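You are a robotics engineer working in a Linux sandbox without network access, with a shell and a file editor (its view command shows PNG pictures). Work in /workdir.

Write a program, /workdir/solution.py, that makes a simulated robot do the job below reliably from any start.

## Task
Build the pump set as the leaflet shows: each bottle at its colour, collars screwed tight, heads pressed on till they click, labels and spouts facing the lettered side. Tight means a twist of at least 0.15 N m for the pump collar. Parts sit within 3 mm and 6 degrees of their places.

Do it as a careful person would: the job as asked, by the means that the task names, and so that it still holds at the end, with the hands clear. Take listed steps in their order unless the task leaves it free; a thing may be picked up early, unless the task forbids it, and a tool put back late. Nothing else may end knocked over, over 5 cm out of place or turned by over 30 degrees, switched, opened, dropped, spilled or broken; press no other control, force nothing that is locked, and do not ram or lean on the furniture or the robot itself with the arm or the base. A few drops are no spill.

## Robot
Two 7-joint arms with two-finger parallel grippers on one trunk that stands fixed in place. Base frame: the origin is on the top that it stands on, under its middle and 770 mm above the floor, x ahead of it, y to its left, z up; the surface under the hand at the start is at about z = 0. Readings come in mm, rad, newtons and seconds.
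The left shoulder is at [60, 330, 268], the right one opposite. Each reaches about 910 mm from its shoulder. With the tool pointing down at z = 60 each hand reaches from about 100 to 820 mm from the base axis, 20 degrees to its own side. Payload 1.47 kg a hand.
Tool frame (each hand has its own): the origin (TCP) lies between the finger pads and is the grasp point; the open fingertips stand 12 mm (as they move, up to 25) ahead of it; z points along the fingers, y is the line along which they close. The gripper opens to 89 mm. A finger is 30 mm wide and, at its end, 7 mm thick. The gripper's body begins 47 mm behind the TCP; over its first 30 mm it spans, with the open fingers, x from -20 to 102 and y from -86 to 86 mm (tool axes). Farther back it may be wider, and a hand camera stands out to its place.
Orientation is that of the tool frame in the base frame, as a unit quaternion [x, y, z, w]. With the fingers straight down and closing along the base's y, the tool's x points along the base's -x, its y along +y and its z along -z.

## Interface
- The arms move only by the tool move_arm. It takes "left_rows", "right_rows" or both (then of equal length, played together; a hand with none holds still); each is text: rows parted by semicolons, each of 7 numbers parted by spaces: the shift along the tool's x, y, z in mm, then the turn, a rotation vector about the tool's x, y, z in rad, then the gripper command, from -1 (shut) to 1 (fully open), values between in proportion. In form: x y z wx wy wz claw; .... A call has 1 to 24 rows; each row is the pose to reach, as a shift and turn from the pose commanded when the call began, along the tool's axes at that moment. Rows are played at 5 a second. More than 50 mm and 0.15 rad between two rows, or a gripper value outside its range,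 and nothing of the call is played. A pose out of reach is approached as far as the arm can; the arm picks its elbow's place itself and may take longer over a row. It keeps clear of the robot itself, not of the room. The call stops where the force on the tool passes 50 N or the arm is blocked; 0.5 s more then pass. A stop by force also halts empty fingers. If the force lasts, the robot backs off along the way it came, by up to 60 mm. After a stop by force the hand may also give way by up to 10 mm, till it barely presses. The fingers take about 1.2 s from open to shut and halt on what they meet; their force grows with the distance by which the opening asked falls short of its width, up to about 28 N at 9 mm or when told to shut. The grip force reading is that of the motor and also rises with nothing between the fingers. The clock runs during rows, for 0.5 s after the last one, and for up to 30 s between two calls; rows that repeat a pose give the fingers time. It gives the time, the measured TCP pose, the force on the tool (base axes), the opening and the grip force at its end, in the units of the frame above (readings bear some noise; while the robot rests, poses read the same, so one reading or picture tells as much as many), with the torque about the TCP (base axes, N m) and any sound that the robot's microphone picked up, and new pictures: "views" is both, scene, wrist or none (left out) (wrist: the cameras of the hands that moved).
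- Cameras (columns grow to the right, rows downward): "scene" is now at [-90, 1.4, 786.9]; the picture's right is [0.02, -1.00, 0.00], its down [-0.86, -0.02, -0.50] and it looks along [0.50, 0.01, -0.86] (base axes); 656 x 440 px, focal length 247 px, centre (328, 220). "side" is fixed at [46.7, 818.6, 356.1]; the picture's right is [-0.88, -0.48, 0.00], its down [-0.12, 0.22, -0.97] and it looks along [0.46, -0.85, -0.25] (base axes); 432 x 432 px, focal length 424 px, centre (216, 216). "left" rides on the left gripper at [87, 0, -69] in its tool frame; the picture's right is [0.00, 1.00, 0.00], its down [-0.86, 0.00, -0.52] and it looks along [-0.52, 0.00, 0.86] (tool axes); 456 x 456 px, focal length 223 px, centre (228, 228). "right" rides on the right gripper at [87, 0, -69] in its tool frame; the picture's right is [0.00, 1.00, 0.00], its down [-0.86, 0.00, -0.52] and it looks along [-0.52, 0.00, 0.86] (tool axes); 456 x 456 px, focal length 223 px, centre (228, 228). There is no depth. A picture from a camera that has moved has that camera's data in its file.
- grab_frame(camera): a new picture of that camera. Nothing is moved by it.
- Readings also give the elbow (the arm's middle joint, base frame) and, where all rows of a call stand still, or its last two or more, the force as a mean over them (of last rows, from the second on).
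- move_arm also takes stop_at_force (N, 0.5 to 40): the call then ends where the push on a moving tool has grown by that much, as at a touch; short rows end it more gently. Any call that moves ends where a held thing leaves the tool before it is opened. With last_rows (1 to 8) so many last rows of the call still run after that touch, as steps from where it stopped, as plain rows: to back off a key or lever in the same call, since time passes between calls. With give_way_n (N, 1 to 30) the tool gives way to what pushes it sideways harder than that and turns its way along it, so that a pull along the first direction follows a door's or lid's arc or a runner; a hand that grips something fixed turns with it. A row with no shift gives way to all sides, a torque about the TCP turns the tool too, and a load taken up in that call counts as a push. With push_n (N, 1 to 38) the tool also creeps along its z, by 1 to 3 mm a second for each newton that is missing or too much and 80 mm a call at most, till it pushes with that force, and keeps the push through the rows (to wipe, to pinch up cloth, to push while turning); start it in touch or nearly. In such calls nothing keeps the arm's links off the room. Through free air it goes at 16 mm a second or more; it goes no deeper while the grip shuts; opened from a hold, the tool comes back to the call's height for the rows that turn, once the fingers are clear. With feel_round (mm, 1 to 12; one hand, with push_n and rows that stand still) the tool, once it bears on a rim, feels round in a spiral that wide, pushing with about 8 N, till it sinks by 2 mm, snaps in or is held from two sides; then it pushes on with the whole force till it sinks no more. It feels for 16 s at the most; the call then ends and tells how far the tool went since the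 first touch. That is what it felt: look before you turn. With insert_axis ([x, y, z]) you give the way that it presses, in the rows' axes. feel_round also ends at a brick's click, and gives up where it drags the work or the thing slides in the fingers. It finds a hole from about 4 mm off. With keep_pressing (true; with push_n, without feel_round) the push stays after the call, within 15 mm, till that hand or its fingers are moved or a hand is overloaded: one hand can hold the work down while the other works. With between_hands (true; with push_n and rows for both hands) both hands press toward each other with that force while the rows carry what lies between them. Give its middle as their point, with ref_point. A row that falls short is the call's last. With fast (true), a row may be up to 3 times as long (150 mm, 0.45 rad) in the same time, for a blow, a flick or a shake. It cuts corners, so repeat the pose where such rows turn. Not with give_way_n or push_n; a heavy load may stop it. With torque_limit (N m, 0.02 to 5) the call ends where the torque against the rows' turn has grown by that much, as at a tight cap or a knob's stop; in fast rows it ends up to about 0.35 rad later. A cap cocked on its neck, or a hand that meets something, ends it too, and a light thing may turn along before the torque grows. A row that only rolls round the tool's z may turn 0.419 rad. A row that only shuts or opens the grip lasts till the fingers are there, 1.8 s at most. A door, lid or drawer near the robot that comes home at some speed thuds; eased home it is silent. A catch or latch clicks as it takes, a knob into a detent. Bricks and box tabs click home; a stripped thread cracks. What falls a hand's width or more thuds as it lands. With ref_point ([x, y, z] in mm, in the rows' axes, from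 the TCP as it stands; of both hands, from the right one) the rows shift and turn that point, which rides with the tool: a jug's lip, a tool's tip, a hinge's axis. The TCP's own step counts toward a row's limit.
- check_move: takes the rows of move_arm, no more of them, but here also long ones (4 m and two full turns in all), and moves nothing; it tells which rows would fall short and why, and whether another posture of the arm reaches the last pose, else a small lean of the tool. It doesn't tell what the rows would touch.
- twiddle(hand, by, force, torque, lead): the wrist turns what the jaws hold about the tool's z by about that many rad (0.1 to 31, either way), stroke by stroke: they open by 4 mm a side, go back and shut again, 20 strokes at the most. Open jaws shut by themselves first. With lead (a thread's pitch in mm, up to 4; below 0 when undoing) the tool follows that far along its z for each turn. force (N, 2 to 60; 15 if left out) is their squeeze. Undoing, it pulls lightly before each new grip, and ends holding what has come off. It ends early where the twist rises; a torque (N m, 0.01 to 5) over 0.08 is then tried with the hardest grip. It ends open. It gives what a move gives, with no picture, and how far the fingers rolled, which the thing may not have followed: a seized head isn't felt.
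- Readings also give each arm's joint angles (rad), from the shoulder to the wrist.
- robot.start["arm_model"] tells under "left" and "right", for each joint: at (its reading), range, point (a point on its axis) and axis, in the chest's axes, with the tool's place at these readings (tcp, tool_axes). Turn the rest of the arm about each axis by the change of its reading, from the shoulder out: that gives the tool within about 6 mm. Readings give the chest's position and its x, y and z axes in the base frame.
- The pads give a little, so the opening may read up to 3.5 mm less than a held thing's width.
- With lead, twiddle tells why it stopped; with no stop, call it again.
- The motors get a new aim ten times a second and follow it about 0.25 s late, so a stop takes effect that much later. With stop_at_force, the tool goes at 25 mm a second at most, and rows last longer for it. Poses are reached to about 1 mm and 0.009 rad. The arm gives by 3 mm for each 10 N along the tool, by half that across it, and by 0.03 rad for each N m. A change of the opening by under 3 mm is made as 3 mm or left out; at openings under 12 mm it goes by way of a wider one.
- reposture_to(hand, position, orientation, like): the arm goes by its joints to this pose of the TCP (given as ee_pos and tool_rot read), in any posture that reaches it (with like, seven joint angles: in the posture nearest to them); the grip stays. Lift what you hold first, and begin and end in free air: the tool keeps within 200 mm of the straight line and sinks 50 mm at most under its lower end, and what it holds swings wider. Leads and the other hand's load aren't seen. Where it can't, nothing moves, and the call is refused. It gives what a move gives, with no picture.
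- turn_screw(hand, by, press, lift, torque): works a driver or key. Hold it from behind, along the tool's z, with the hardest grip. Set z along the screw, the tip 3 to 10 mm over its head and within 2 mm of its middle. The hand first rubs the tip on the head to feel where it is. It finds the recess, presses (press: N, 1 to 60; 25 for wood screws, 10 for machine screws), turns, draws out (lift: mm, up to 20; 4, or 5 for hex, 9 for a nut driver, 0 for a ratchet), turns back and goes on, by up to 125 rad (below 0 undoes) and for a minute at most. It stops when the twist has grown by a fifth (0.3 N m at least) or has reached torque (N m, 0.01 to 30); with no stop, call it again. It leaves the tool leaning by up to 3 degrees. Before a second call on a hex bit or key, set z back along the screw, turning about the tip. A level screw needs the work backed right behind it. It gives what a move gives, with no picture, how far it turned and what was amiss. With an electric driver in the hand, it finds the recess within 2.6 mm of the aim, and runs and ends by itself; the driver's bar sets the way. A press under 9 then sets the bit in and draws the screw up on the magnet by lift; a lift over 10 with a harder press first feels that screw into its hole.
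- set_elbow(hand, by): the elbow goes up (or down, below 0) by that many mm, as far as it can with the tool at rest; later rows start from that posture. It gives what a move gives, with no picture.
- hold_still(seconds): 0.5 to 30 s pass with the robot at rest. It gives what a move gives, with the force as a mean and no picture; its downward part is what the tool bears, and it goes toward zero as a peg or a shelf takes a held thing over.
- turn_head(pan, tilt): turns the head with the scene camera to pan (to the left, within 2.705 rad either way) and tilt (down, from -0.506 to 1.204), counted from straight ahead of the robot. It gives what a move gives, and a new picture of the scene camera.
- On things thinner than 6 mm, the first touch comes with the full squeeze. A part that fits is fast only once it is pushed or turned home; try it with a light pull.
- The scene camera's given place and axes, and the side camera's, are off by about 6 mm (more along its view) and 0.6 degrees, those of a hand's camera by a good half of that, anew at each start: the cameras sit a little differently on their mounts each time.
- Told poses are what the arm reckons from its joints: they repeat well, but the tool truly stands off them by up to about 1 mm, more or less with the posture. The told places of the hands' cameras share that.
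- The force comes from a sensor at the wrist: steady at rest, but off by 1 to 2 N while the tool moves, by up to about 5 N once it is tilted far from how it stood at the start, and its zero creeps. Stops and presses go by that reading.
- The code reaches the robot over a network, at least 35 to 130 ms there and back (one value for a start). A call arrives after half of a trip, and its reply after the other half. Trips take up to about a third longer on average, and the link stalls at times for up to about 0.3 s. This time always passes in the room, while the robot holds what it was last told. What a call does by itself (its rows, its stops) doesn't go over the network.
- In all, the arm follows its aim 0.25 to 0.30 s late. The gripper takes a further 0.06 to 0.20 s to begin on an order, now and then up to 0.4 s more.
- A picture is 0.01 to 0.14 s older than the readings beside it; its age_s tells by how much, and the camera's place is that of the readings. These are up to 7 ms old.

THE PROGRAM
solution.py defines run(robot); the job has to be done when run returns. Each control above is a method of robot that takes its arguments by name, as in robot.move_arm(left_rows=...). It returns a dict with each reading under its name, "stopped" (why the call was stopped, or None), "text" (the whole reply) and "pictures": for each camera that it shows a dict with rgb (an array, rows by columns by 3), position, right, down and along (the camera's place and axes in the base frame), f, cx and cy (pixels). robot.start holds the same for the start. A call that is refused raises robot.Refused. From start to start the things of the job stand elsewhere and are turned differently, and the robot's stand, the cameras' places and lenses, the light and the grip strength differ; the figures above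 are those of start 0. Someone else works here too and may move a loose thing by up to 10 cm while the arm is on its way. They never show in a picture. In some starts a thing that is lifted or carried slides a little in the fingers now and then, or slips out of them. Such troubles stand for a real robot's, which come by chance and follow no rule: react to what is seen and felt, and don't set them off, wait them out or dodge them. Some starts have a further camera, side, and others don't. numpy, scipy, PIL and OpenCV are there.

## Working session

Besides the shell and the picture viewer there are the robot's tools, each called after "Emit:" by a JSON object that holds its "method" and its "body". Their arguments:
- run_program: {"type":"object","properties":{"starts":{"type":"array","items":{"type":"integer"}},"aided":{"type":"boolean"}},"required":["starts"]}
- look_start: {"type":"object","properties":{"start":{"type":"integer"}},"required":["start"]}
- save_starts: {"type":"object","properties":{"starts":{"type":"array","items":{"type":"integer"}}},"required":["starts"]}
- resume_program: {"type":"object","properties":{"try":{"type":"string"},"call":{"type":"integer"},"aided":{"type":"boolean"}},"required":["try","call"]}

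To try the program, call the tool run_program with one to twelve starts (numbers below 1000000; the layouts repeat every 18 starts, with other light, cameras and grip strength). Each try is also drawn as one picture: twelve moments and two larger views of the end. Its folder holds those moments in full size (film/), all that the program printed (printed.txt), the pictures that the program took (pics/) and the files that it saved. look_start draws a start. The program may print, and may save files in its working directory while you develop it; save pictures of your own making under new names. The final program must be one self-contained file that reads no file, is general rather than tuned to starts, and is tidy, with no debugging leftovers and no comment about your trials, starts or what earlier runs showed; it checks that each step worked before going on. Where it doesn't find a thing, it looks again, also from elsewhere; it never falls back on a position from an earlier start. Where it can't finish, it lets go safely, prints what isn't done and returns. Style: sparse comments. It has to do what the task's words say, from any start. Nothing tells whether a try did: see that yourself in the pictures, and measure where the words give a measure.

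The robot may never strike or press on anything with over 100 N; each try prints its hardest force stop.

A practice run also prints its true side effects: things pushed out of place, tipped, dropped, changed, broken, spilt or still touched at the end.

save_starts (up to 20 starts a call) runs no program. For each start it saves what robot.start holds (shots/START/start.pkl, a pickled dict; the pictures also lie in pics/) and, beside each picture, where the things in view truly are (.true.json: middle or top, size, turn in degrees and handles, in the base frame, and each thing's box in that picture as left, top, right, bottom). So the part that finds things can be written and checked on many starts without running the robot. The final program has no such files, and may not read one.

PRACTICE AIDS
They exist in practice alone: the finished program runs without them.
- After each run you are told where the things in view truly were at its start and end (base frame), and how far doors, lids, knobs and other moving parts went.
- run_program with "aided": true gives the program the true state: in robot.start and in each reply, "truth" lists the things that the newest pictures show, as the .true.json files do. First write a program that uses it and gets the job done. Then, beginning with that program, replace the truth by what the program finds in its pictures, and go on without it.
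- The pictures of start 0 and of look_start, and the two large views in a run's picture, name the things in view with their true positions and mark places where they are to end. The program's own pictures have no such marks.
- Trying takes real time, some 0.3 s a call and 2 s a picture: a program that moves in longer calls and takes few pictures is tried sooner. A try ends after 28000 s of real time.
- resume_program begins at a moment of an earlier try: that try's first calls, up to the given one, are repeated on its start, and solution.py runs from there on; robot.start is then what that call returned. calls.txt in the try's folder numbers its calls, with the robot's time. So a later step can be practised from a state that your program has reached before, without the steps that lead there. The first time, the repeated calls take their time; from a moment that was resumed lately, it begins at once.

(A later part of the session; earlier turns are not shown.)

```bash
cd /workdir; cat src/45_kinds.py src/50_arm.py
```

```text
# ---------------------------------------------------------------- the parts

DOWN = frame((0, 0, 0), -EZ, EX)


TAKE, GIVE, CLEAR = "to put it in its place", "to pass it to the other hand", "to get it out of a tight spot"


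class Grasp:
    """A pinch on a part's axis at a height, so far from the pads' middle line and tips. T is the tool in the part's frame."""

    def __init__(self, use, width, play, height, turn, aside, inset, cost):
        self.use, self.width, self.opening, self.cost = use, width, width + 2 * play, cost
        self.pinch = np.array([0, 0, height], float)
        self.T = pose(self.pinch) @ turn @ DOWN @ shift(aside, 0, inset - reach(width))


def takes(width, play, depths, azimuths):
    """Grasps from the part's top. A pitched pad has the axis near its low corner."""
    return [Grasp(TAKE, width, play, height, spin(azimuth) @ spin(pitch, EY), (inset - 15) * 2 * pitch, inset,
                  0.5 * i + 2 * abs(pitch) + extra)
            for i, (height, inset) in enumerate(depths) for azimuth, extra in azimuths for pitch in (0, -0.25, 0.25, -0.5, 0.5)]


def gives(width, play, depths, count):
    """Grasps that leave the part's top free."""
    return [Grasp(GIVE, width, play, height, spin(azimuth) @ spin(pitch, EY), (15 - edge) * np.clip(2 * np.sin(pitch), -1, 1), inset, 5 + i)
            for i, (height, edge, inset) in enumerate(depths) for azimuth in angles(count)
            for pitch in np.radians([70, 80, 90, 105, 120, 140, 160, 180, 200, 220, 240, 255, 270, 280, 290])]


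def ends(length):
    """Grasps on both ends of a lying part."""
    return [Grasp(CLEAR, length, 5, length / 2, spin(azimuth) @ spin(side * np.pi / 2, EX), 0, -2, 9)
            for azimuth in angles(24) for side in (-1, 1)]


class Kind:
    """A sort of part: its shape, its looks, the ways it can lie (lean and roll), and how it is handled.

    level is the height of its origin once in place, entry how far above that it begins to engage,
    and drop the height from which it slides home by itself.
    """

    def __init__(self, name, pieces, probes, lies, period, waist, level, entry, drop, grasps):
        self.name, self.pieces, self.probes, self.tint = name, pieces, probes, probes[0][0]
        self.period, self.waist, self.level, self.entry, self.drop, self.grasps = period, waist, level, entry, drop, grasps
        self.points = np.vstack([piece.points for piece in pieces])
        self.middle = np.array([0, 0, (self.points[:, 2].min() + self.points[:, 2].max()) / 2])
        self.length, self.round = float(np.ptp(self.points, axis=0).max()), period < 1
        self.corners = skin(pieces, 22)
        self.rests = [self.resting(spin(lean, EX) @ spin(roll) @ pose(-self.middle)) for lean, roll in lies]

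    def resting(self, T):
        return shift(z=-apply(T, self.points)[:, 2].min()) @ T

    def apart(self, A, B):
        """The angle between two poses, leaving out turns that the shape doesn't show."""
        D = inv(A) @ B
        return np.hypot(tilt(D), wrap(np.arctan2(D[1, 0] - D[0, 1], D[0, 0] + D[1, 1]), self.period))

    def turns(self, count, floors, rests=None):
        return [shift(z=z) @ spin(a) @ rest for z in floors for rest in rests or self.rests for a in angles(count)
                if a < self.period - 0.01 or 0.1 < tilt(rest) < 3]


def bottle(colour):
    inside = np.vstack([box((-17, 17), (-17, 17), (8, 50, 76, 90)), ring(11, 104, 4)])
    outside = np.vstack([box((-31, 31), (-14, 14), (20, 90)), box((-30, 30), (-30, 30), (20, 90)), pad((-20, 20), (-9, 9), 108),
                         pad((-10, 10), (-10, 10), -9), [(0, 0, 120)] * 2])
    probes = [(colour, 1, inside), (colour, -0.8, outside), ("hole", 0.25, ring(5, 112, 4)),
              ("white", 0.3, box((-12, 12), (-12, 12), (54, 76))), ("white", -0.3, outside)]
    return Kind(colour + " bottle", BOTTLE, probes, [(0, 0), (0.22, 0), (0.22, np.pi / 4), (np.pi / 2, 0)], np.pi / 2,
                waist=46.5, level=12, entry=28, drop=20,
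                grasps=takes(48, 8, [(80, 13)], [(a, 0) for a in angles(4)]) + gives(48, 8, [(30, 15, 12), (42, 15, 8)], 4))


ALL_ROUND = [(a, 0) for a in angles(16)]
BOTTLES = [bottle(colour) for colour in COLOURS]
PUMPS = Kind("pump", PUMP, [("white", 1, box([0], [0], (-80, -60, -40, -25, -15, -5, 0, 5, 15, 28))),
                            ("white", -1, box((-17, 17), [0], (-80, -55, -30, -10, 12, 30)))],
             [(1.48, 0)], 0.1, waist=-5, level=124, entry=97, drop=15,
             grasps=takes(14.3, 8, [(12, 7.5)], ALL_ROUND) + gives(15, 6, [(-14, 6, 5)], 24))
COLLARS = Kind("collar", COLLAR, [("grey", 1, ring(12.5, 18, 10)), ("dark", 0.6, ring(3, 18, 4)),
                                  ("dark", -0.6, ring(12.5, 18, 10)), ("grey", -1, ring(25, 12, 10))],
               [(0, 0), (np.pi, 0), (np.pi / 2, 0)], 0.1, waist=10, level=116, entry=44, drop=6,
               grasps=takes(34, 5.5, [(11.5, 7), (14.5, 5)], ALL_ROUND) + gives(34, 5, [(1, 4.5, 5)], 24) + ends(20))
HEADS = Kind("head", HEAD, [("black", 1, np.vstack([lathe((4, 4), (7, 17), n=4), [(0, -17, 18.5), (0, -25, 18), (0, -33, 16)]])),
                            ("black", -1, np.vstack([ring(19, 15, 8)[[0, 1, 2, 3, 4, 5, 7]], pad((-10, 10), [-28], 17),
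                                                    [(0, -19, 4), (0, 0, -7), (0, 0, 30)]]))],
             [(0, 0), (np.pi, 0)] + [(lean, s * 1.34) for lean in (1.3, 1.57) for s in (-1, 1)], 2 * np.pi,
             waist=15, level=148.8, entry=11, drop=2.5,
             grasps=takes(24.8, 6, [(17.5, 7.5), (18, 5)], [(s * np.pi / 2 + d, abs(d)) for s in (-1, 1) for d in (0, -0.3, 0.3)])
             + gives(17.2, 5, [(2.5, 5, 5), (3, 4, 3.2)], 36) + ends(22.8))


# ---------------------------------------------------------------- arms

CRUISE = 200.0


class Setback(Exception):
    """A step that did not work out; it may be tried again."""


def turn_between(A, B):
    """The rotation vectors that turn each A into its B."""
    sine = np.cross(A, B, axis=1).sum(2) / 2
    size = np.maximum(np.linalg.norm(sine, axis=1), 1e-9)
    return sine * (np.arctan2(size, ((A * B).sum((1, 2)) - 1) / 2) / size)[:, None]


class Chain:
    """An arm's kinematics, for many postures at once."""

    def __init__(self, model, chest):
        self.at, (self.low, self.high) = np.array(model["at"]), np.array(model["range"]).T
        self.points, self.axes = np.array(model["point"]) + chest, unit(model["axis"])
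        self.tool = frame(np.array(model["tcp"]) + chest, model["tool_axes"][2], model["tool_axes"][0])
        self.skew = [np.cross(np.eye(3), axis) for axis in self.axes]

    def forward(self, q):
        T = np.tile(np.eye(4), (len(q), 1, 1))
        points, axes = np.zeros((2, len(q), 7, 3))
        for i, K in enumerate(self.skew):
            points[:, i] = T[:, :3, :3] @ self.points[i] + T[:, :3, 3]
            axes[:, i] = T[:, :3, :3] @ self.axes[i]
            a = (q[:, i] - self.at[i])[:, None, None]
            T[:, :3, :3] = T[:, :3, :3] @ (np.eye(3) + np.sin(a) * K + (1 - np.cos(a)) * (K @ K))
            T[:, :3, 3] = points[:, i] - T[:, :3, :3] @ self.points[i]
        return points, axes, T @ self.tool

    def solve(self, q, goal, rounds, tidy=0.0):
        """Postures near q that reach the goals, and by how much they miss. tidy lifts the elbow and eases the joints."""
        for left in range(rounds, -1, -1):
            points, axes, T = self.forward(q)
            turn = turn_between(T[:, :3, :3], goal[:, :3, :3])
            miss = np.hstack([(goal[:, :3, 3] - T[:, :3, 3]) / 300, turn])
            if not left:
                return q, 300 * np.linalg.norm(miss, axis=1)
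            J = np.concatenate([np.cross(axes, T[:, None, :3, 3] - points) / 300, axes], 2)
            wish = np.zeros_like(q)
            if tidy and left > 4:
                wish[:, :3] = np.cross(axes[:, :3], points[:, 3:4] - points[:, :3])[..., 2] / 400
                wish[:, 2] -= 0.25 * q[:, 2]
                wish += 1.5 * (np.maximum(self.low + 0.5 - q, 0) - np.maximum(q - self.high + 0.5, 0))
                wish *= tidy
            rest = miss - (wish[:, None] @ J)[:, 0]
            step = wish + (J @ np.linalg.solve(J.transpose(0, 2, 1) @ J + 1e-3 * np.eye(6), rest[..., None]))[..., 0]
            step /= np.maximum(np.abs(step).max(1, keepdims=True) / 0.4, 1)
            q = np.clip(q + step, self.low + 0.02, self.high - 0.02)

    def margin(self, q):
        return np.minimum(q - self.low, self.high - q).min(-1)


@functools.lru_cache(None)
def hand_skin(width):
    backs = finger_backs(width)
    return np.vstack([skin(finger_pads(width) + backs[::3], 4), skin(backs[1::3] + backs[2::3] + PALM + LENS, 10)])


def nearest(solids, X, within):
    """The distance from each point to the nearest of the solids, up to a limit."""
    flat = X.reshape(-1, 3)
    room, (x, y, z) = np.full(len(flat), float(within)), np.ascontiguousarray(flat.T)
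    for pieces, T in solids:
        for piece in pieces:
            if piece.facing is None:
                corners = apply(T, piece.points)
                low, high = corners.min(0) - within, corners.max(0) + within
                near = np.flatnonzero((z < high[2]) & (y > low[1]) & (y < high[1]) & (x > low[0]) & (x < high[0]))
                room[near] = np.minimum(room[near], piece.distance(apply(inv(T), flat[near])))
    return room.reshape(X.shape[:-1])


def upright(at, yaw):
    """The tool pointing down, with its camera toward yaw."""
    return pose(at, yaw * EZ) @ DOWN


def above(T, load=()):
    """The pose raised till wrist, hand and load are higher than all that stands on the table."""
    X = np.vstack([lathe((22, 26), (90, -50), (65, -270), n=12), box((106,), (-16, 16), (-64, -100)), *load])
    return shift(z=max(CRUISE - apply(T, X)[:, 2].min(), 0)) @ T


class Arm:
    def __init__(self, robot, name, state):
        self.robot, self.name, self.state = robot, name, state
        self.chain = Chain(state["arm_model"][name], np.array(state["chest position"], float))
        self.side = 1 if name == "left" else -1
        self.mount = Mount(CAMERA)
        self.opening, self.load, self.other = OPEN, None, None
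        seed = np.array([[self.side * self.chain.axes[0, 2] * 0.85, -0.3, 0, 2.2, 0, 1.2, 0]])
        parks = np.array([upright((230, 520 * self.side, 400), yaw) for yaw in angles(12)])
        q, miss = self.chain.solve(np.repeat(seed, len(parks), 0), parks, 45, tidy=0.5)
        self.rest = q[np.argmin(miss + np.abs(q[:, 6]))]

    @property
    def T(self):
        return pose(self.state[self.name + "_ee_pos"], Rotation.from_quat(self.state[self.name + "_tool_rot"]).as_rotvec())

    @property
    def q(self):
        return np.array(self.state[self.name + "_joint angles"], float)

    @property
    def width(self):
        return float(self.state[self.name + "_grip_width"])

    @property
    def aside(self):
        return self.side * self.T[1, 3] > 480 and self.T[2, 3] > 300

    @property
    def carried(self):
        return () if self.load is None else apply(self.load.T, self.load.kind.corners)

    def call(self, control, **arguments):
        reply = getattr(self.robot, control)(**arguments)
        self.state.update({key: value for key, value in reply.items() if key != "pictures"})
        return reply

    def look(self):
        picture = self.call("grab_frame", camera=self.name)["pictures"][self.name]
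        carrier = frame(picture["position"], picture["along"], picture["right"]) @ inv(CAMERA)
        carrier[:3, 3] = self.T[:3, 3]
        view = View(picture, self.mount, carrier, self.width)
        if self.load:
            view.cover(self.load.kind.pieces, carrier @ self.load.T, 4)
        return view

    def balls(self, q, width, load=()):
        """Spheres that enclose the arm (the first 11), the hand and what it holds."""
        points, _, T = self.chain.forward(q)
        chain = [(0, 3, t, r) for t, r in ((0.3, 72), (0.55, 70), (0.8, 70), (1, 80))]
        chain += [(3, 4, t, r) for t, r in ((0.22, 70), (0.42, 58), (0.62, 52), (0.82, 55), (1, 62))]
        chain += [(4, 6, 0.5, 56), (4, 6, 1, 46)]
        arm = np.stack([points[:, a] * (1 - t) + points[:, b] * t for a, b, t, _ in chain], 1)
        y, knee = width / 2 + 5, np.interp(width, (0, 89), (44, 72))
        hand = [(88, 0, -82, 25), (55, 0, -112, 14), (-42, 0, -100, 28)]
        for s in (-1, 1):
            hand += [(0, 18 * s, -120, 42), (0, 20 * s, -72, 36), (0, knee * s, -55, 20),
                     (0, y * s, reach(width) - 14, 18), (0, (y + 6) * s, reach(width) - 40, 20)]
        hand = np.array(hand + [(*point, 5) for point in load], float)
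        centres = np.concatenate([arm, hand[:, :3] @ T[:, :3, :3].transpose(0, 2, 1) + T[:, None, :3, 3]], 1)
        return centres, np.array([c[3] for c in chain] + list(hand[:, 3]), float)

    def room(self, q, solids, width, beside, load=(), aloft=False):
        """The room in each posture to the things, the feet and the other arm; aloft, the hand's room counts too."""
        centres, radii = self.balls(q, width, load)
        count = len(radii) if aloft else 11
        room = (nearest(solids, centres[:, :count], 140) - radii[:count]).min(1)
        if aloft:
            room = np.minimum(room, (centres[:, 4:, 2] - radii[4:]).min(1) - CRUISE + 30)
        for arm, first in ((self, 7), (self.other, 0)):
            offset = centres[:, first:] - arm.chain.points[0]
            offset[..., 2] = np.maximum(offset[..., 2], 0)
            bulge = np.interp(centres[:, first:, 2], (130, 220), (48, 62))
            room = np.minimum(room, (np.linalg.norm(offset, axis=2) - bulge - radii[first:]).min(1))
        theirs, sizes = self.other.balls(beside[None], self.other.width)
        apart = np.linalg.norm(centres[:, :count, None] - theirs, axis=3) - radii[:count, None] - sizes
        return np.minimum(room, apart.min((1, 2)))

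    def postures(self, paths, solids, width, load=(), roll=(0, 0), beside=None):
        """For each path of tool poses: the cost of the best posture that can follow it, and that posture above its start.

        roll is how far the tool must be free to turn about its z at the path's end; beside is the
        other arm's posture, if it isn't to be put aside.
        """
        if beside is None:
            beside = self.other.q if self.other.aside else self.other.rest
        paths = np.array([[above(path[0], load), *path] for path in paths])
        chain, shoulder = self.chain, self.chain.points[0]
        seeds = np.array([(0, -0.3, 0, 2.2, j5, j6, j7) for j7 in (-2, 0, 2)
                          for j5, j6 in ((0, 1.2), (1.4, 1), (-1.4, 1), (2.6, -1), (-2.6, -1))], float)
        goals = np.repeat(paths[:, -1], len(seeds), 0)
        q = np.tile(seeds, (len(paths), 1))
        way = goals[:, :3, 3] - 200 * goals[:, :3, 2] - shoulder
        q[:, 0] = np.arctan2(way[:, 1], way[:, 0]) * chain.axes[0, 2]
        q, miss = chain.solve(q, goals, 45, tidy=0.5)
        alive = np.flatnonzero(miss < 1)
        costs, starts = np.full(len(goals), np.inf), q.copy()
        if len(alive):
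            q = q[alive]
            _, axes, T = chain.forward(q)
            sense = (axes[:, 6] * T[:, :3, 2]).sum(1)
            margin = np.min([chain.margin(q + np.outer(sense * r, np.eye(7)[6])) for r in roll], 0)
            room, worst, bend = self.room(q, solids, width, beside), np.zeros(len(q)), q[:, 3]
            for k in range(paths.shape[1] - 1, 0, -1):
                for part in (0.34, 0.67, 1):
                    goal = np.array([blend(path[k], path[k - 1], part) for path in paths])[alive // len(seeds)]
                    q, miss = chain.solve(q, goal, 5)
                    margin, worst, bend = np.minimum(margin, chain.margin(q)), np.maximum(worst, miss), np.minimum(bend, q[:, 3])
                room = np.minimum(room, self.room(q, solids, width, beside, load, aloft=k == 1))
            elbow = chain.forward(q)[0][:, 3, 2]
            cost = (0.12 * np.abs(q - self.q).max(1) + 5 * np.maximum(0.4 - margin, 0) + np.maximum(25 - room, 0) / 15
                    + np.maximum(540 - elbow, 0) / 100 + 1.0 * (np.abs(q[:, 4]) > 2) + 0.2 * np.abs(q[:, 2])
                    + 4 * np.maximum(1.3 - bend, 0))
            costs[alive] = np.where((worst < 1.5) & (margin > 0.1) & (room > 2) & (bend > 0.75), cost, np.inf)
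            starts[alive] = q
        best = costs.reshape(len(paths), -1).argmin(1) + len(seeds) * np.arange(len(paths))
        return costs[best], starts[best]

    def route(self, goal, solids):
        """Postures to pass on the way to the goal, high over the table."""
        start, chain = self.q, self.chain
        room = functools.partial(self.room, solids=solids, width=self.width, beside=self.other.q, load=self.carried, aloft=True)
        ends = room(np.array([start, goal]))

        def lack(stops):
            q = np.vstack([np.linspace(a, b, int(np.abs(a - b).max() / 0.05) + 2) for a, b in zip(stops, stops[1:])])
            need = np.minimum(ends[0] + 40 * np.abs(q - start).max(1), ends[1] + 40 * np.abs(q - goal).max(1))
            return (np.minimum(need - 3, 20) - room(q)).max()

        def raised(q, level):
            T = chain.forward(q[None])[2][0]
            return chain.solve(q[None], (shift(z=max(level - T[2, 3], 0)) @ T)[None], 12)[0][0]

        def routes():
            random = np.random.default_rng(0)
            middle = (start + goal) / 2
            yield [start, goal]
            for level in (280, 340, 400):
                yield [start, raised(middle, level), goal]
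                yield [start, raised(start, level), raised(middle, level), raised(goal, level), goal]
            for _ in range(200):
                level = random.uniform(250, 420)
                aside = np.clip(middle + random.normal(0, random.uniform(0.2, 0.9), 7), chain.low + 0.2, chain.high - 0.2)
                yield [start, raised(start, level), raised(aside, level), raised(goal, level), goal]

        least, best = np.inf, None
        for stops in routes():
            least, best = min((least, best), (lack(stops), stops), key=lambda pair: pair[0])
            if least <= 0:
                break
        if least > 18:
            raise Setback("no free way for the %s arm" % self.name)
        for k in range(len(best) - 2, 0, -1):
            if lack(best[:k] + best[k + 1:]) <= max(least, 0):
                del best[k]
        return best[1:]

    def travel(self, goal, solids):
        """Rises, then swings to a posture."""
        high = above(self.T, self.carried)
        if gap(high, self.T) > 5:
            self.move(high)
        if np.abs(goal - self.q).max() > 0.01:
            for stop in self.route(goal, solids):
                self.swing(stop)

    def swing(self, goal, depth=0):
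        """Goes by the joints to a posture, in halves where the whole would bow too far or is refused."""
        way = self.chain.forward(np.linspace(self.q, goal, 15))[2]
        T, at = way[-1], way[:, :3, 3]
        bow = np.linalg.norm(at - np.linspace(at[0], at[-1], 15), axis=1).max()
        reply = None
        if bow < 170 and at[:, 2].min() > min(at[0, 2], at[-1, 2]) - 40:
            try:
                reply = self.call("reposture_to", hand=self.name, position=at[-1].tolist(), like=goal.tolist(),
                                  orientation=Rotation.from_matrix(T[:3, :3]).as_quat().tolist())
            except self.robot.Refused:
                pass
        if reply is None:
            if depth == 3:
                raise Setback("the %s arm was refused its way" % self.name)
            self.swing((self.q + goal) / 2, depth + 1)
            self.swing(goal, depth + 1)
        elif reply["stopped"] and gap(self.T, T) > 10:
            raise Setback("the %s arm was stopped: %s" % (self.name, reply["stopped"]))

    def rows(self, poses, step, turn=0.14):
        start = last = self.T
        rows = []
        for goal in poses:
            n = max(1, int(np.ceil(max(gap(last, goal) / step, norm(rotvec(inv(last) @ goal)) / turn))))
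            rows += [inv(start) @ blend(last, goal, (i + 1) / n) for i in range(n)]
            last = goal
        return rows

    def play(self, rows, **options):
        claw = np.clip(self.opening / 44.5 - 1, -1, 1) if self.opening < OPEN else 1
        text = ";".join(" ".join("%.4f" % v for v in (*row, claw)) for row in rows)
        return self.call("move_arm", **{self.name + "_rows": text}, **options)

    def move(self, *poses, step=45.0, opening=None, **options):
        """Goes along straight lines through the poses; returns why it was stopped, if it was."""
        if opening is not None:
            self.opening = opening
        rows = self.rows(poses, step)
        if len(rows) > 24:
            start = self.T
            return (self.move(*[start @ row for row in rows[:20]], step=50, **options)
                    or self.move(*[start @ row for row in rows[20:]], step=50, **options))
        return self.play([(*row[:3, 3], *rotvec(row)) for row in rows], **options)["stopped"]

    def grip(self, opening):
        self.move(self.T, opening=opening)
        return self.width

    def press(self, force, feel=None):
        """Pushes straight down, feeling round for the way in if asked to; tells whether something clicked."""
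        options = {"push_n": force, "insert_axis": (-self.T[2, :3]).tolist(), **({"feel_round": feel} if feel else {})}
        text = self.play(np.zeros((12, 6)), **options)["text"]
        return any(line.startswith("heard") and ("snap" in line or "click" in line) for line in text.splitlines())

    def roll(self, sense, step, **options):
        """Turns the tool about its z as far as the wrist allows; returns why it was stopped, if it was."""
        _, axes, T = self.chain.forward(self.q[None])
        onward = sense * np.dot(axes[0, 6], T[0, :3, 2]) > 0
        free = self.chain.high[6] - self.q[6] if onward else self.q[6] - self.chain.low[6]
        rows = [(0, 0, 0, 0, 0, sense * step * (i + 1)) for i in range(min(int((free - 0.3) / step), 22))]
        return self.play(rows, **options)["stopped"] if rows else None
```

```bash
cd /workdir; cat src/60_world.py
```

```text
# ---------------------------------------------------------------- what is where

class Surprise(Setback):
    """Something isn't where it was thought to be; the table has to be looked over again."""


class Part:
    """A loose part. T is its pose in the base frame or, while it is held, in the tool's."""

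    def __init__(self, kind, T, views, sure):
        self.kind, self.T, self.views, self.sure = kind, T, views, sure
        self.grasp, self.origin = None, T

    @property
    def centre(self):
        return apply(self.T, self.kind.middle)


def level(kind, T):
    """Stands a nearly upright part straight."""
    if tilt(T) > 0.1:
        return T
    return pose(apply(T, kind.middle), heading(T) * EZ) @ pose(-kind.middle)


class World:
    def __init__(self):
        self.caddy = self.rack = self.leaflet = None
        self.fence = -480.0
        self.loose, self.stacks, self.tight = [], [[], [], []], [False] * 3

    def seat(self, kind, k):
        sunk = THREAD * (kind is COLLARS and self.tight[k])
        return self.caddy @ shift(PITCH * (k - 1), 0, kind.level - sunk)

    def seated(self, but=None):
        return [(kind.pieces, self.seat(kind, k)) for k, stack in enumerate(self.stacks) for kind in stack if (kind, k) != but]

    def fixtures(self):
        return [(MAST + FEET, np.eye(4)), (LEAFLET, self.leaflet), (RACK[1:2], self.rack @ shift(z=-2))]

    def screens(self, but=None):
        """What may hide a part from a camera."""
        return (self.fixtures() + [(CADDY[:1], self.caddy)] + self.seated(but)
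                + [(part.kind.pieces, part.T) for part in self.loose if part is not but and part.kind in BOTTLES])

    def solids(self, but=None):
        """What the arms have to keep clear of. The sides of the table aren't looked over, so they count as full."""
        solids = [(MAST + [Piece(box((100, 700), (-1000, self.fence), (0, 340)))], np.eye(4))]
        if self.leaflet is None:
            return solids + [([Piece(box((430, 900), (-480, 700), (0, 275)))], np.eye(4))]
        return (solids + [(LEAFLET, self.leaflet), (RACK, self.rack), (CADDY, self.caddy)] + self.seated(but)
                + [(part.kind.pieces, part.T) for part in self.loose if part is not but])

    def find_fixtures(self, views):
        filled = [(colour, 0.3, pad(PITCH * (k - 1) + np.array([-17, 17]), (-17, 17), 100))
                  for k, colour in enumerate(COLOURS) if self.stacks[k]]
        score, caddy = spot(views, CADDY_PROBES + filled, angles(60), 4)
        other, rack = spot(views, RACK_PROBES, angles(60), 6)
        if min(score, other) < 0.6:
            raise Surprise("the caddy or the rack isn't in sight")
        self.caddy, self.rack = caddy, rack
        if self.leaflet is None:
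            self.fence = rack[1, 3] - 230
        self.leaflet = spot(views, LEAFLET_PROBES, np.radians(np.arange(-130, -49, 4)), 8)[1]

    def track_caddy(self, views, spans=(6, 4, 2, 0)):
        fit = refine([Body(CADDY, self.caddy, (3, 3, 0.2, 0.001, 0.001, 0.03), screens=self.fixtures() + self.seated())], views, spans)
        if fit.support < 0.5:
            raise Surprise("the caddy has moved")
        self.caddy = fit.T

    def find_parts(self, views, held):
        """Makes a new list of the loose parts."""
        self.rack = refine([Body(RACK_FACES, self.rack, (10, 10, 0.5, 0.001, 0.001, 0.1), screens=self.fixtures())],
                           [view for view in views if view.eye[2] > 350], (10, 6, 4, 2, 0)).T
        self.loose = []
        for x in (-PUMP_PITCH, 0, PUMP_PITCH):
            T = self.rack @ shift(x, SHELF_Y, SHELF_TOP)
            near = best_views(views, T[:3, 3], 20)
            fit = refine([Body(PUMP[2:], T, (3, 3, 0.3, 0.003, 0.003, 0))], near, (5, 3, 2, 0))
            if fit.support > 0.45:
                self.loose.append(Part(PUMPS, fit.T, near, True))
        for kind in BOTTLES + [PUMPS, COLLARS, HEADS]:
            known = [part.kind for part in self.loose + held] + sum(self.stacks, [])
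            missing = (1 if kind in BOTTLES else 3) - known.count(kind)
            if missing > 0:
                self.loose += self.search(kind, missing, views)

    def search(self, kind, count, views):
        screens, large = self.screens(), kind.length > 100
        turns = kind.turns(24 if large else 12, [4])
        scores, places = sweep(views, kind.probes, turns, *FLOOR, 5 if kind in BOTTLES else 3, screens)
        scores[:, nearest(screens, np.dstack([places, np.full(places.shape[:2], 30)]), 9) < 6] = -9
        found = []
        for score, T in peaks(scores, places, turns, count + 2, 60 if large else 28):
            if score > 0.25 and sum(fit.support > 0.7 for _, fit, _ in found) < count:
                centre = apply(T, kind.middle)
                near = best_views(views, centre, 0.4 * kind.length)
                if len(near) > 1:
                    fits = identify(kind, near, centre, screens)
                    taken = [part.centre for part in self.loose] + [apply(fit.T, kind.middle) for _, fit, _ in found]
                    if fits[0].merit + score > 1.1 and all(norm(apply(fits[0].T, kind.middle) - other) > 15 for other in taken):
                        found.append((fits[0].merit + 0.5 * score, fits[0], near))
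        found.sort(key=lambda entry: -entry[0])
        return [Part(kind, level(kind, fit.T), views if kind in BOTTLES else near, fit.support > 0.65 and tilt(fit.T) < 0.1)
                for _, fit, near in found[:count]]

    def track(self, part, views, spans):
        """Follows a loose part in new pictures."""
        kind, lean = part.kind, 0.004 if tilt(part.T) < 0.02 else 0.02
        fit = refine([Body(kind.pieces, part.T, (2, 2, 0.4, lean, lean, 0.05), kind.middle, screens=self.screens(part))], views, spans)
        if fit.support < 0.45:
            raise Surprise("the %s has moved" % kind.name)
        part.T = fit.T

    def on_seat(self, kind, k, views, rises=(0,), slack=(0.7, 0.7, 2, 0.005, 0.005, 0.1)):
        """Fits a part at or over its place on a bottle."""
        pieces = [Piece(piece.points) for piece in PUMP[2:]] if kind is PUMPS else kind.pieces
        screens = [(CADDY[:1], self.caddy)] + self.seated((kind, k))
        fits = [refine([Body(pieces, shift(z=rise) @ self.seat(kind, k), slack, kind.middle, screens=screens)],
                       views, (3, 2, 1, 0)) for rise in rises]
        return max(fits, key=lambda fit: fit.support)
```

```bash
cd /workdir; cat src/70_job.py
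```

```text
# ---------------------------------------------------------------- the job

# Where each hand looks the table over from: x, y and the bearing of its camera in degrees.
LOOKOUTS = {"left": [(380, 90, -20), (270, 190, -140), (440, 340, 0), (330, 400, 100)],
            "right": [(320, -340, -100), (440, -280, 0), (260, -120, 140), (380, -20, 20)]}
BACK = shift(z=-45)
Way = collections.namedtuple("Way", "cost index arm posture")


def lean(tool):
    return np.pi - tilt(tool)


def hand_pieces(width):
    return finger_pads(width) + finger_backs(width) + PALM + LENS


class Job:
    def __init__(self, robot):
        state = dict(robot.start)
        self.arms = left, right = Arm(robot, "left", state), Arm(robot, "right", state)
        left.other, right.other = right, left
        self.world = World()
        self.surveys, self.stale, self.calibrated = 0, True, set()
        self.failed = []

    # ------------------------------------------------------------ getting there

    def ways(self, arms, paths, costs, width, but=None, load=(), count=10, **options):
        """The paths of the tool that are free and within reach, the best first."""
        solids, X = self.world.solids(but), hand_skin(width)
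        around = solids + [(FEET + TABLE, np.eye(4))]
        costs = np.array(costs, float) + [lean(path[-1]) for path in paths]
        for k, path in enumerate(paths):
            if lean(path[-1]) > 0.85 or nearest(around, apply(path[-1], X), 2).min() < 1.0:
                costs[k] = np.inf
                continue
            passed = [shift(z=z) @ path[-1] for z in (8, 40)] + [blend(path[0], path[-1], 0.5), path[0], shift(z=60) @ path[0]]
            room = nearest(around, np.vstack([apply(T, X[::2]) for T in passed]), 12).min()
            costs[k] += np.inf if room < 2 else np.interp(room, (2, 5, 10), (4, 1.5, 0))
        found = []
        for arm in arms:
            own = costs + [2.0 * sum(name == arm.name and gap(T, path[-1]) < 8 and norm(rotvec(inv(T) @ path[-1])) < 0.5
                                     for name, T in self.failed) for path in paths]
            own += 0.4 * (not arm.other.aside) + max(-arm.side * paths[0][-1][1, 3], 0) / 400
            order = [k for k in np.argsort(own) if own[k] < np.inf]
            if norm(paths[0][-1][:2, 3] - arm.chain.points[0, :2]) < 820:
                for first in range(0, min(len(order), 3 * count), count):
                    some = order[first:first + count]
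                    extra, postures = arm.postures([paths[k] for k in some], solids, width, load, **options)
                    found += [Way(own[k] + c, k, arm, q) for k, c, q in zip(some, extra, postures) if c < np.inf]
                    if extra.min() < 2:
                        break
        return sorted(found, key=lambda way: way.cost)

    def park(self, arm):
        if not arm.aside:
            arm.travel(arm.rest, self.world.solids())

    def go(self, way):
        self.park(way.arm.other)
        way.arm.travel(way.posture, self.world.solids())

    def peek(self, arms, target, bearing, out, up):
        """A picture of a point, taken from about that bearing; none if no hand can get there."""
        options = [(turn, rise) for turn in (0, -0.45, 0.45, -0.9, 0.9) for rise in (0, 50, 100)]
        paths = [[upright(target + apply(spin(bearing + turn), (out, 0, up + rise)), bearing + turn)] for turn, rise in options]
        costs = [1.5 * abs(turn) + rise / 50 for turn, rise in options]
        for arm in arms:
            width = arm.load.grasp.width if arm.load else arm.opening
            for way in self.ways([arm], paths, costs, width, load=arm.carried, count=5)[:1]:
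                with contextlib.suppress(Setback):
                    self.go(way)
                    arm.move(paths[way.index][0])
                    return [arm.look()]
        return []

    def nearest_first(self, point):
        """The free arms, the one that is handier for a point first."""
        return sorted((arm for arm in self.arms if not arm.load), key=lambda arm: 150 * arm.aside - arm.side * point[1])

    def circle(self, arms, target, up):
        away = target - arms[0].chain.points[0]
        return [view for turn in (-1.6, 0, 1.6) for view in self.peek(arms, target, np.arctan2(away[1], away[0]) + turn, 0, up)]

    # ------------------------------------------------------------ looking

    def survey(self):
        """Looks the table over, each time from other places, and finds what is on it."""
        world, views = self.world, []
        aside = (0, 0, 0) if not self.surveys else np.random.default_rng(self.surveys).uniform(-1, 1, 3) * (40, 40, 0.5)
        self.surveys += 1
        for arm in self.arms:
            own = []
            if not arm.load and arm.opening < OPEN:
                arm.grip(OPEN)
            for x, y, bearing in LOOKOUTS[arm.name]:
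                own += self.peek([arm], np.array([x + aside[0], y + aside[1], 0]), np.radians(bearing) + aside[2], 0, 330)
            if own:
                balance(own)
            views += own
        world.find_fixtures(views)
        for arm in self.arms:
            if arm not in self.calibrated:
                views += self.calibrate(arm, views)
        world.track_caddy(views, (10, 6, 4, 2, 0))
        world.find_parts(views, [arm.load for arm in self.arms if arm.load])
        self.stale = False

    def calibrate(self, arm, views):
        world = self.world
        away = world.caddy[:3, 3] - arm.chain.points[0]
        near = [view for turn in (-2.1, 0, 2.1)
                for view in self.peek([arm], world.caddy[:3, 3], np.arctan2(away[1], away[0]) + turn, 0, 150)]
        fit = len(near) > 1 and calibrate(near, [view for view in views if view.mount is arm.mount], world.caddy)
        if not fit or fit.support < 0.75:
            arm.mount.T = arm.mount.told.copy()
            raise Surprise("the caddy isn't where it was seen")
        world.caddy = fit.T
        self.calibrated.add(arm)
        return near

    def examine(self, part):
        """Makes sure how a loose part lies, and which face of a bottle has the label."""
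        world, kind = self.world, part.kind
        arms, screens = self.nearest_first(part.centre), world.screens(part)
        if not part.sure:
            close = self.circle(arms, part.centre, 0.5 * kind.length + 70)
            views = (close + best_views(part.views, part.centre, 0.4 * kind.length))[:5]
            fit = len(views) > 1 and identify(kind, views, part.centre, screens)[0]
            if not fit or fit.support < 0.5:
                raise Surprise("the %s isn't where it was seen" % kind.name)
            part.T, part.views, part.sure = level(kind, fit.T), close + part.views, True
        if kind in BOTTLES:
            for _ in range(4):
                part.T, margin = face_label(kind.tint, part.T, part.views, screens)
                if margin > 0.2:
                    return
                facing = -part.T[:3, 1] if abs(part.T[2, 1]) < 0.7 else part.T[:3, 0] * np.random.choice((-1, 1))
                part.views = part.views + self.peek(arms, part.centre, np.arctan2(facing[1], facing[0]), 90, 110)
            raise Surprise("the %s's label isn't to be seen" % kind.name)

    def check_load(self, arm, view):
        """Finds how the part sits in the fingers by now."""
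        part = arm.load
        screens = [(finger_pads(arm.width) + finger_backs(arm.width), np.eye(4))]

        def fit(T, spans):
            body = Body(part.kind.pieces, T, (0.7, 0.2, 1, 0.006, 0.03, 0.04 if part.kind is HEADS else 0.006),
                        part.grasp.pinch, True, screens)
            return refine([body], [view], spans)

        self.check_grip(arm)
        best = fit(part.T, (3, 2, 1, 0))
        if best.support < 0.6:
            pinch = apply(part.T, part.grasp.pinch)
            slid = [pose(pinch + (x, 0, z), turn * EY) @ pose(-pinch) @ part.T
                    for x in (-5, 0, 5) for z in (0, 6) for turn in (-0.2, 0, 0.2)]
            best = max([best] + [fit(fit(T, (6, 4, 3)).T, (2, 1, 0)) for T in slid], key=lambda body: body.support)
        if best.support > 0.35:
            part.T = best.T

    def check_grip(self, arm):
        if arm.load and arm.width < 0.5 * arm.load.grasp.width:
            name, arm.load = arm.load.kind.name, None
            raise Surprise("the %s slipped from the fingers" % name)

    # ------------------------------------------------------------ fetching

    def ways_in(self, arm, kind, k, grasp, tool):
        """The ways to a part's place with the tool at that pose in the part's frame, and the part's turn for each."""
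        seat, turns = self.world.seat(kind, k), [spin(a) for a in angles(12 if kind.round else 1)]
        paths = [[shift(z=kind.entry + 10) @ seat @ turn @ tool, seat @ turn @ tool] for turn in turns]
        ways = self.ways([arm], paths, np.zeros(len(paths)), grasp.opening, load=apply(inv(tool), kind.corners), count=6)
        return [(way, turns[way.index]) for way in ways]

    def plan(self, part, k):
        """The best way to take a part, so that one hand or the other can bring it to its place."""
        kind, best, onward = part.kind, (np.inf, None, None), {}
        for use in (TAKE, GIVE, CLEAR):
            grasps = [grasp for grasp in kind.grasps if grasp.use is use and grasp.cost < best[0] and lean(part.T @ grasp.T) < 0.85
                      and nearest([(kind.pieces, inv(grasp.T))], hand_skin(grasp.opening), 2).min() > 1]
            if not grasps:
                continue
            paths = [[part.T @ grasp.T @ BACK, part.T @ grasp.T] for grasp in grasps]
            for way in self.ways(self.arms, paths, [grasp.cost for grasp in grasps], grasps[0].opening, part,
                                 apply(inv(grasps[0].T), kind.corners) if use is TAKE else ()):
                grasp, cost = grasps[way.index], way.cost
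                if use is TAKE and cost + 0.3 < best[0]:
                    key = way.arm, (round(grasp.T[2, 0], 2), grasp.cost) if kind.round else way.index
                    if key not in onward:
                        onward[key] = min([w.cost for w, _ in self.ways_in(way.arm, kind, k, grasp, grasp.T)] + [np.inf])
                    cost += onward[key]
                if cost + 0.3 < best[0]:
                    best = cost, way, grasp
        return best[1:]

    def fetch(self, kind, k):
        """Picks up a part of this kind; returns the arm that holds it."""
        parts = sorted((part for part in self.world.loose if part.kind is kind),
                       key=lambda part: (sum(gap(T, part.T) < 60 for _, T in self.failed), not part.sure, tilt(part.T) > 0.1))
        for part in parts:
            self.examine(part)
            way, grasp = self.plan(part, k)
            if way:
                self.failed.append((way.arm.name, part.T @ grasp.T))
                self.pick(part, way, grasp)
                self.failed.pop()
                return way.arm
        raise Surprise("no %s is %s" % (kind.name, "within reach" if parts else "in sight"))

    def pick(self, part, way, grasp):
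        arm, world = way.arm, self.world
        self.go(way)
        far = arm.look()
        world.track(part, [far], (5, 3, 2, 0))
        arm.move(part.T @ grasp.T @ BACK, opening=grasp.opening)
        world.track(part, [arm.look()], (4, 3, 2, 1, 0))
        goal = part.T @ grasp.T
        arm.move(goal @ shift(z=-28), step=10)
        arm.move(goal, step=6, stop_at_force=6)
        if gap(arm.T, goal) > 3 or abs(arm.grip(0) - grasp.width) > 4:
            self.let_go(arm, grasp)
            raise Surprise("the %s wasn't taken" % part.kind.name)
        world.loose.remove(part)
        part.origin, part.grasp, part.T, arm.load = part.T, grasp, inv(grasp.T), part
        arm.move(shift(z=20) @ arm.T, step=7)
        self.check_grip(arm)

    def let_go(self, arm, grasp):
        arm.grip(grasp.opening)
        arm.load = None
        arm.move(arm.T @ shift(z=-15), arm.T @ BACK, step=12)

    def hand_over(self, giver, k):
        """Passes a part that is held by its lower end to the other hand; returns that hand."""
        part, taker, solids = giver.load, giver.other, self.world.solids()
        kind, standoff = part.kind, shift(z=-70)
        hand = [(hand_pieces(part.grasp.opening), inv(part.T))]
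        offers = []
        for grasp in kind.grasps:
            if grasp.use is TAKE:
                X = hand_skin(grasp.opening)
                room = nearest(hand, np.vstack([apply(grasp.T @ shift(z=z), X) for z in (0, -30)]), 10).min()
                if room > 2.5:
                    offers.append((grasp.cost + np.interp(room, (2.5, 5, 10), (3, 1, 0)), grasp))
        offers.sort(key=lambda offer: offer[0])
        meetings = [frame((330, 0, 320), (np.sin(swing), taker.side * np.cos(swing), rise), EX) @ spin(a) @ pose(-part.grasp.pinch)
                    for swing in (0, -0.6) for rise in (0, 0.9) for a in angles(8)]
        giving, postures = giver.postures([[M @ inv(part.T)] for M in meetings], solids, giver.width, giver.carried)
        meetings = [(giving[i], meetings[i], postures[i]) for i in np.argsort(giving)[:14] if giving[i] < np.inf]
        best = np.inf, None, None
        for cost, grasp in offers[:10] if meetings else ():
            if cost + 2 < best[0]:
                cost += min([way.cost for way, _ in self.ways_in(taker, kind, k, grasp, grasp.T)] + [np.inf])
            if cost + 2 < best[0]:
                taking, _ = taker.postures([[M @ grasp.T @ standoff, M @ grasp.T] for _, M, _ in meetings], solids, grasp.opening,
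                                           beside=giver.rest)
                best = min([best] + [(cost + c + own, grasp, q) for (c, _, q), own in zip(meetings, taking)], key=lambda entry: entry[0])
        cost, grasp, posture = best
        if cost == np.inf:
            self.put_down(giver)
            raise Setback("the %s can't be passed on" % kind.name)
        self.go(Way(cost, 0, giver, posture))
        self.check_load(giver, giver.look())
        goal = giver.T @ part.T @ grasp.T
        taker.grip(grasp.opening)
        costs, postures = taker.postures([[goal @ standoff, goal]], solids, grasp.opening, beside=giver.q)
        if costs[0] == np.inf:
            raise Setback("the other hand can't reach the %s" % kind.name)
        taker.travel(postures[0], solids)
        taker.move(goal @ standoff)
        self.check_load(giver, giver.look())
        goal = giver.T @ part.T @ grasp.T
        taker.move(goal @ shift(z=-28), step=10)
        taker.move(goal, step=6, stop_at_force=5)
        if gap(taker.T, goal) > 3 or abs(taker.grip(0) - grasp.width) > 4:
            self.let_go(taker, grasp)
            taker.move(taker.T @ BACK)
            raise Setback("the %s wasn't taken over" % kind.name)
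        self.let_go(giver, part.grasp)
        part.grasp, part.T, taker.load = grasp, inv(grasp.T), part
        giver.move(giver.T @ shift(z=-30))
        return taker

    def put_down(self, arm):
        """Sets what the hand holds on a free spot of the table."""
        part, solids = arm.load, self.world.solids() + [(FEET, np.eye(4))]
        spots = pad(range(200, 501, 30), range(-300, 301, 30), 10)
        free = nearest(solids, spots, 110) - 0.1 * np.linalg.norm(spots - (330, 100 * arm.side, 0), axis=1)
        goals = [part.origin] + [pose(spots[free.argmax()] * (1, 1, 0)) @ spin(a) @ part.kind.resting(T)
                                 for T in (pose(-part.kind.middle), pose(turn=rotvec(part.origin))) for a in angles(8)]
        paths = [[shift(z=15) @ T @ inv(part.T), T @ inv(part.T)] for T in goals]
        ways = self.ways([arm], paths, [3] + [0] * 16, part.grasp.opening, load=arm.carried)
        if not ways:
            raise Setback("there is no place for the %s" % part.kind.name)
        self.go(ways[0])
        start, end = paths[ways[0].index]
        arm.move(start)
        arm.move(shift(z=-3) @ end, step=5, stop_at_force=3)
        self.world.loose.append(Part(part.kind, arm.T @ part.T, [], False))
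        self.let_go(arm, part.grasp)

    # ------------------------------------------------------------ building

    def aim(self, kind, k, view):
        """The pose that a part is to take, on the axis of what is there already."""
        world = self.world
        world.track_caddy([view])
        seat = world.seat(kind, k)
        if world.stacks[k]:
            under = world.stacks[k][-1]
            fit = world.on_seat(under, k, [view], slack=(0.7, 0.7, 0.2, 0.002, 0.002, 0.03))
            if fit.support > 0.5:
                seat[:2, 3] = fit.T[:2, 3]
        return seat

    def insert(self, arm, k):
        part, world = arm.load, self.world
        kind = part.kind
        ways = self.ways_in(arm, kind, k, part.grasp, inv(part.T))
        if not ways:
            self.put_down(arm)
            raise Setback("the %s can't be brought to its place as it is held" % kind.name)
        way, turn = ways[0]
        self.go(way)
        hover = shift(z=kind.entry + 9)
        for look in range(4):
            view = arm.look()
            self.check_load(arm, view)
            goal = self.aim(kind, k, view) @ turn @ inv(part.T)
            there = gap(arm.T, hover @ goal) < 3
            arm.move(hover @ goal, step=30)
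            if there:
                break

        def left():
            return arm.T[2, 3] - goal[2, 3]

        def sink(force):
            return arm.move(shift(z=-left() - 2.5) @ arm.T, step=5, stop_at_force=force)

        arm.move(shift(z=-2.5) @ goal, step=5, stop_at_force=4)
        if kind is HEADS:
            done = arm.press(25, 3) or left() < kind.drop or arm.press(36)
        else:
            if left() > kind.drop:
                arm.press(8, 3.5)
            if left() > 2:
                sink(8)
            done = False
        self.check_grip(arm)
        if not done and left() > kind.drop:
            arm.move(shift(z=kind.entry + 9 - left()) @ arm.T, step=10)
            raise Setback("the %s didn't go in" % kind.name)
        self.let_go(arm, part.grasp)
        world.stacks[k].append(kind)
        self.check_seat(arm, kind, k)

    def check_seat(self, arm, kind, k):
        """Makes sure that the part stayed in its place; returns its pose."""
        world, views = self.world, [arm.look()]
        world.track_caddy(views)
        seat, fit = world.seat(kind, k), world.on_seat(kind, k, views)
        if fit.support < 0.5 or gap(fit.T, seat) > 3:
            views += self.circle([arm], apply(seat, kind.middle), 100)
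            fit = world.on_seat(kind, k, views, (0, 5, 12, 28), (3, 3, 4, 0.1, 0.1, 0.2))
            if fit.support < 0.3 or gap(fit.T, seat) > 4.5:
                world.stacks[k].pop()
                if fit.support < 0.5:
                    raise Surprise("the %s isn't in its place" % kind.name)
                world.loose.append(Part(kind, fit.T, views, True))
                raise Setback("the %s sits too high" % kind.name)
        return fit.T

    def install(self, kind, k):
        if kind not in self.world.stacks[k]:
            arm = next((arm for arm in self.arms if arm.load), None) or self.fetch(kind, k)
            if arm.load.grasp.use is CLEAR:
                self.put_down(arm)
                raise Setback("the %s lies awkwardly" % kind.name)
            self.insert(self.hand_over(arm, k) if arm.load.grasp.use is GIVE else arm, k)

    def regrip(self, kind, k, roll):
        """Takes hold, from straight above, of a part that is in its place; returns the arm, the grasp and the part's pose."""
        world = self.world
        grasps = [grasp for grasp in kind.grasps if grasp.cost == 0]
        seat = world.seat(kind, k)
        ways = self.ways(self.nearest_first(seat[:3, 3]), [[seat @ grasp.T @ BACK, seat @ grasp.T] for grasp in grasps],
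                         np.zeros(len(grasps)), grasps[0].opening, (kind, k), count=16, roll=roll)
        if not ways:
            raise Setback("the %s is out of reach" % kind.name)
        arm, grasp = ways[0].arm, grasps[ways[0].index]
        self.go(ways[0])
        world.track_caddy([arm.look()])
        arm.move(world.seat(kind, k) @ grasp.T @ BACK, opening=grasp.opening)
        view = arm.look()
        world.track_caddy([view])
        fit = world.on_seat(kind, k, [view], (0, -4), (0.7, 0.7, 1, 0.001, 0.001, 0.1))
        goal = fit.T @ grasp.T
        arm.move(goal @ shift(z=-28), step=10)
        arm.move(goal, step=6, stop_at_force=6)
        if gap(arm.T, goal) > 3 or abs(arm.grip(0) - grasp.width) > 4:
            self.let_go(arm, grasp)
            raise Surprise("the %s wasn't taken" % kind.name)
        return arm, grasp, fit.T

    def tighten(self, k):
        arm, grasp, _ = self.regrip(COLLARS, k, (0, 3.5))
        for _ in range(7):
            if "torque" in (arm.roll(1, 0.25, push_n=4, torque_limit=0.18) or ""):
                break
            arm.grip(grasp.opening)
            arm.roll(-1, 0.4)
            arm.grip(0)
        for _ in range(3):
            stopped = arm.call("twiddle", hand=arm.name, by=4, torque=0.25, lead=3)["stopped"] or ""
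            if "torque" in stopped:
                break
        arm.opening = arm.width
        arm.move(arm.T @ shift(z=-15), arm.T @ BACK, step=12)
        if "torque" not in stopped:
            raise Setback("a collar doesn't come tight")
        self.world.tight[k] = True
        self.check_seat(arm, COLLARS, k)

    def front_view(self):
        world = self.world
        front = -world.caddy[:3, 1]
        views = self.peek(self.nearest_first(world.caddy[:3, 3]), apply(world.caddy, (0, 0, 80)), np.arctan2(front[1], front[0]), 100, 130)
        if views:
            world.track_caddy(views)
        return views

    def check_labels(self):
        world, views = self.world, self.front_view()
        for k, kind in enumerate(BOTTLES):
            if views and world.stacks[k] == [kind]:
                seat = world.seat(kind, k)
                if tuple(face_label(kind.tint, seat, views, world.screens((kind, k)))[0][:3, 1]) != tuple(seat[:3, 1]):
                    world.stacks[k].pop()
                    world.loose.append(Part(kind, seat, views, True))
        for k, kind in enumerate(BOTTLES):
            self.install(kind, k)

    def point_spout(self, k):
        for _ in range(3):
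            views = self.front_view()
            seat = self.world.seat(HEADS, k)
            fit = self.world.on_seat(HEADS, k, views)
            if abs(heading(inv(seat) @ fit.T)) < 0.06:
                return
            arm, grasp, T = self.regrip(HEADS, k, (-0.3, 0.3))
            arm.move(arm.T @ spin(heading(inv(seat) @ T)))
            self.let_go(arm, grasp)
        raise Setback("a spout stays askew")

    def persist(self, step, *arguments):
        """Tries a step until it works; returns why it was given up, if it was."""
        for _ in range(7):
            try:
                if self.stale:
                    self.survey()
                return step(*arguments)
            except Setback as setback:
                reason, self.stale = str(setback), self.stale or isinstance(setback, Surprise)
                for arm in self.arms:
                    try:
                        self.check_grip(arm)
                    except Surprise:
                        self.stale = True
        return reason

    def steps(self):
        for k, kind in enumerate(BOTTLES):
            yield "the %s in its pocket" % kind.name, self.install, kind, k
        yield "the labels to the front", self.check_labels
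        for k, colour in enumerate(COLOURS):
            yield "the pump of the %s bottle" % colour, self.install, PUMPS, k
        for k, colour in enumerate(COLOURS):
            yield "the collar of the %s bottle" % colour, self.install, COLLARS, k
            yield "tightening the %s bottle's collar" % colour, self.tighten, k
        for k, colour in enumerate(COLOURS):
            yield "the head of the %s bottle" % colour, self.install, HEADS, k
        for k, colour in enumerate(COLOURS):
            yield "the check of the %s bottle's spout" % colour, self.point_spout, k

    def finish(self):
        for arm in self.arms:
            for _ in range(2):
                with contextlib.suppress(Setback, arm.robot.Refused):
                    if arm.load:
                        self.put_down(arm)
                    self.park(arm)


def run(robot):
    job = Job(robot)
    steps = list(job.steps())
    try:
        while steps:
            reason = job.persist(*steps[0][1:])
            if reason:
                print("Gave up: %s." % reason)
                break
            steps.pop(0)
    finally:
        job.finish()
    print("Not done: %s." % "; ".join(step[0] for step in steps) if steps else "The pump set is built.")
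```

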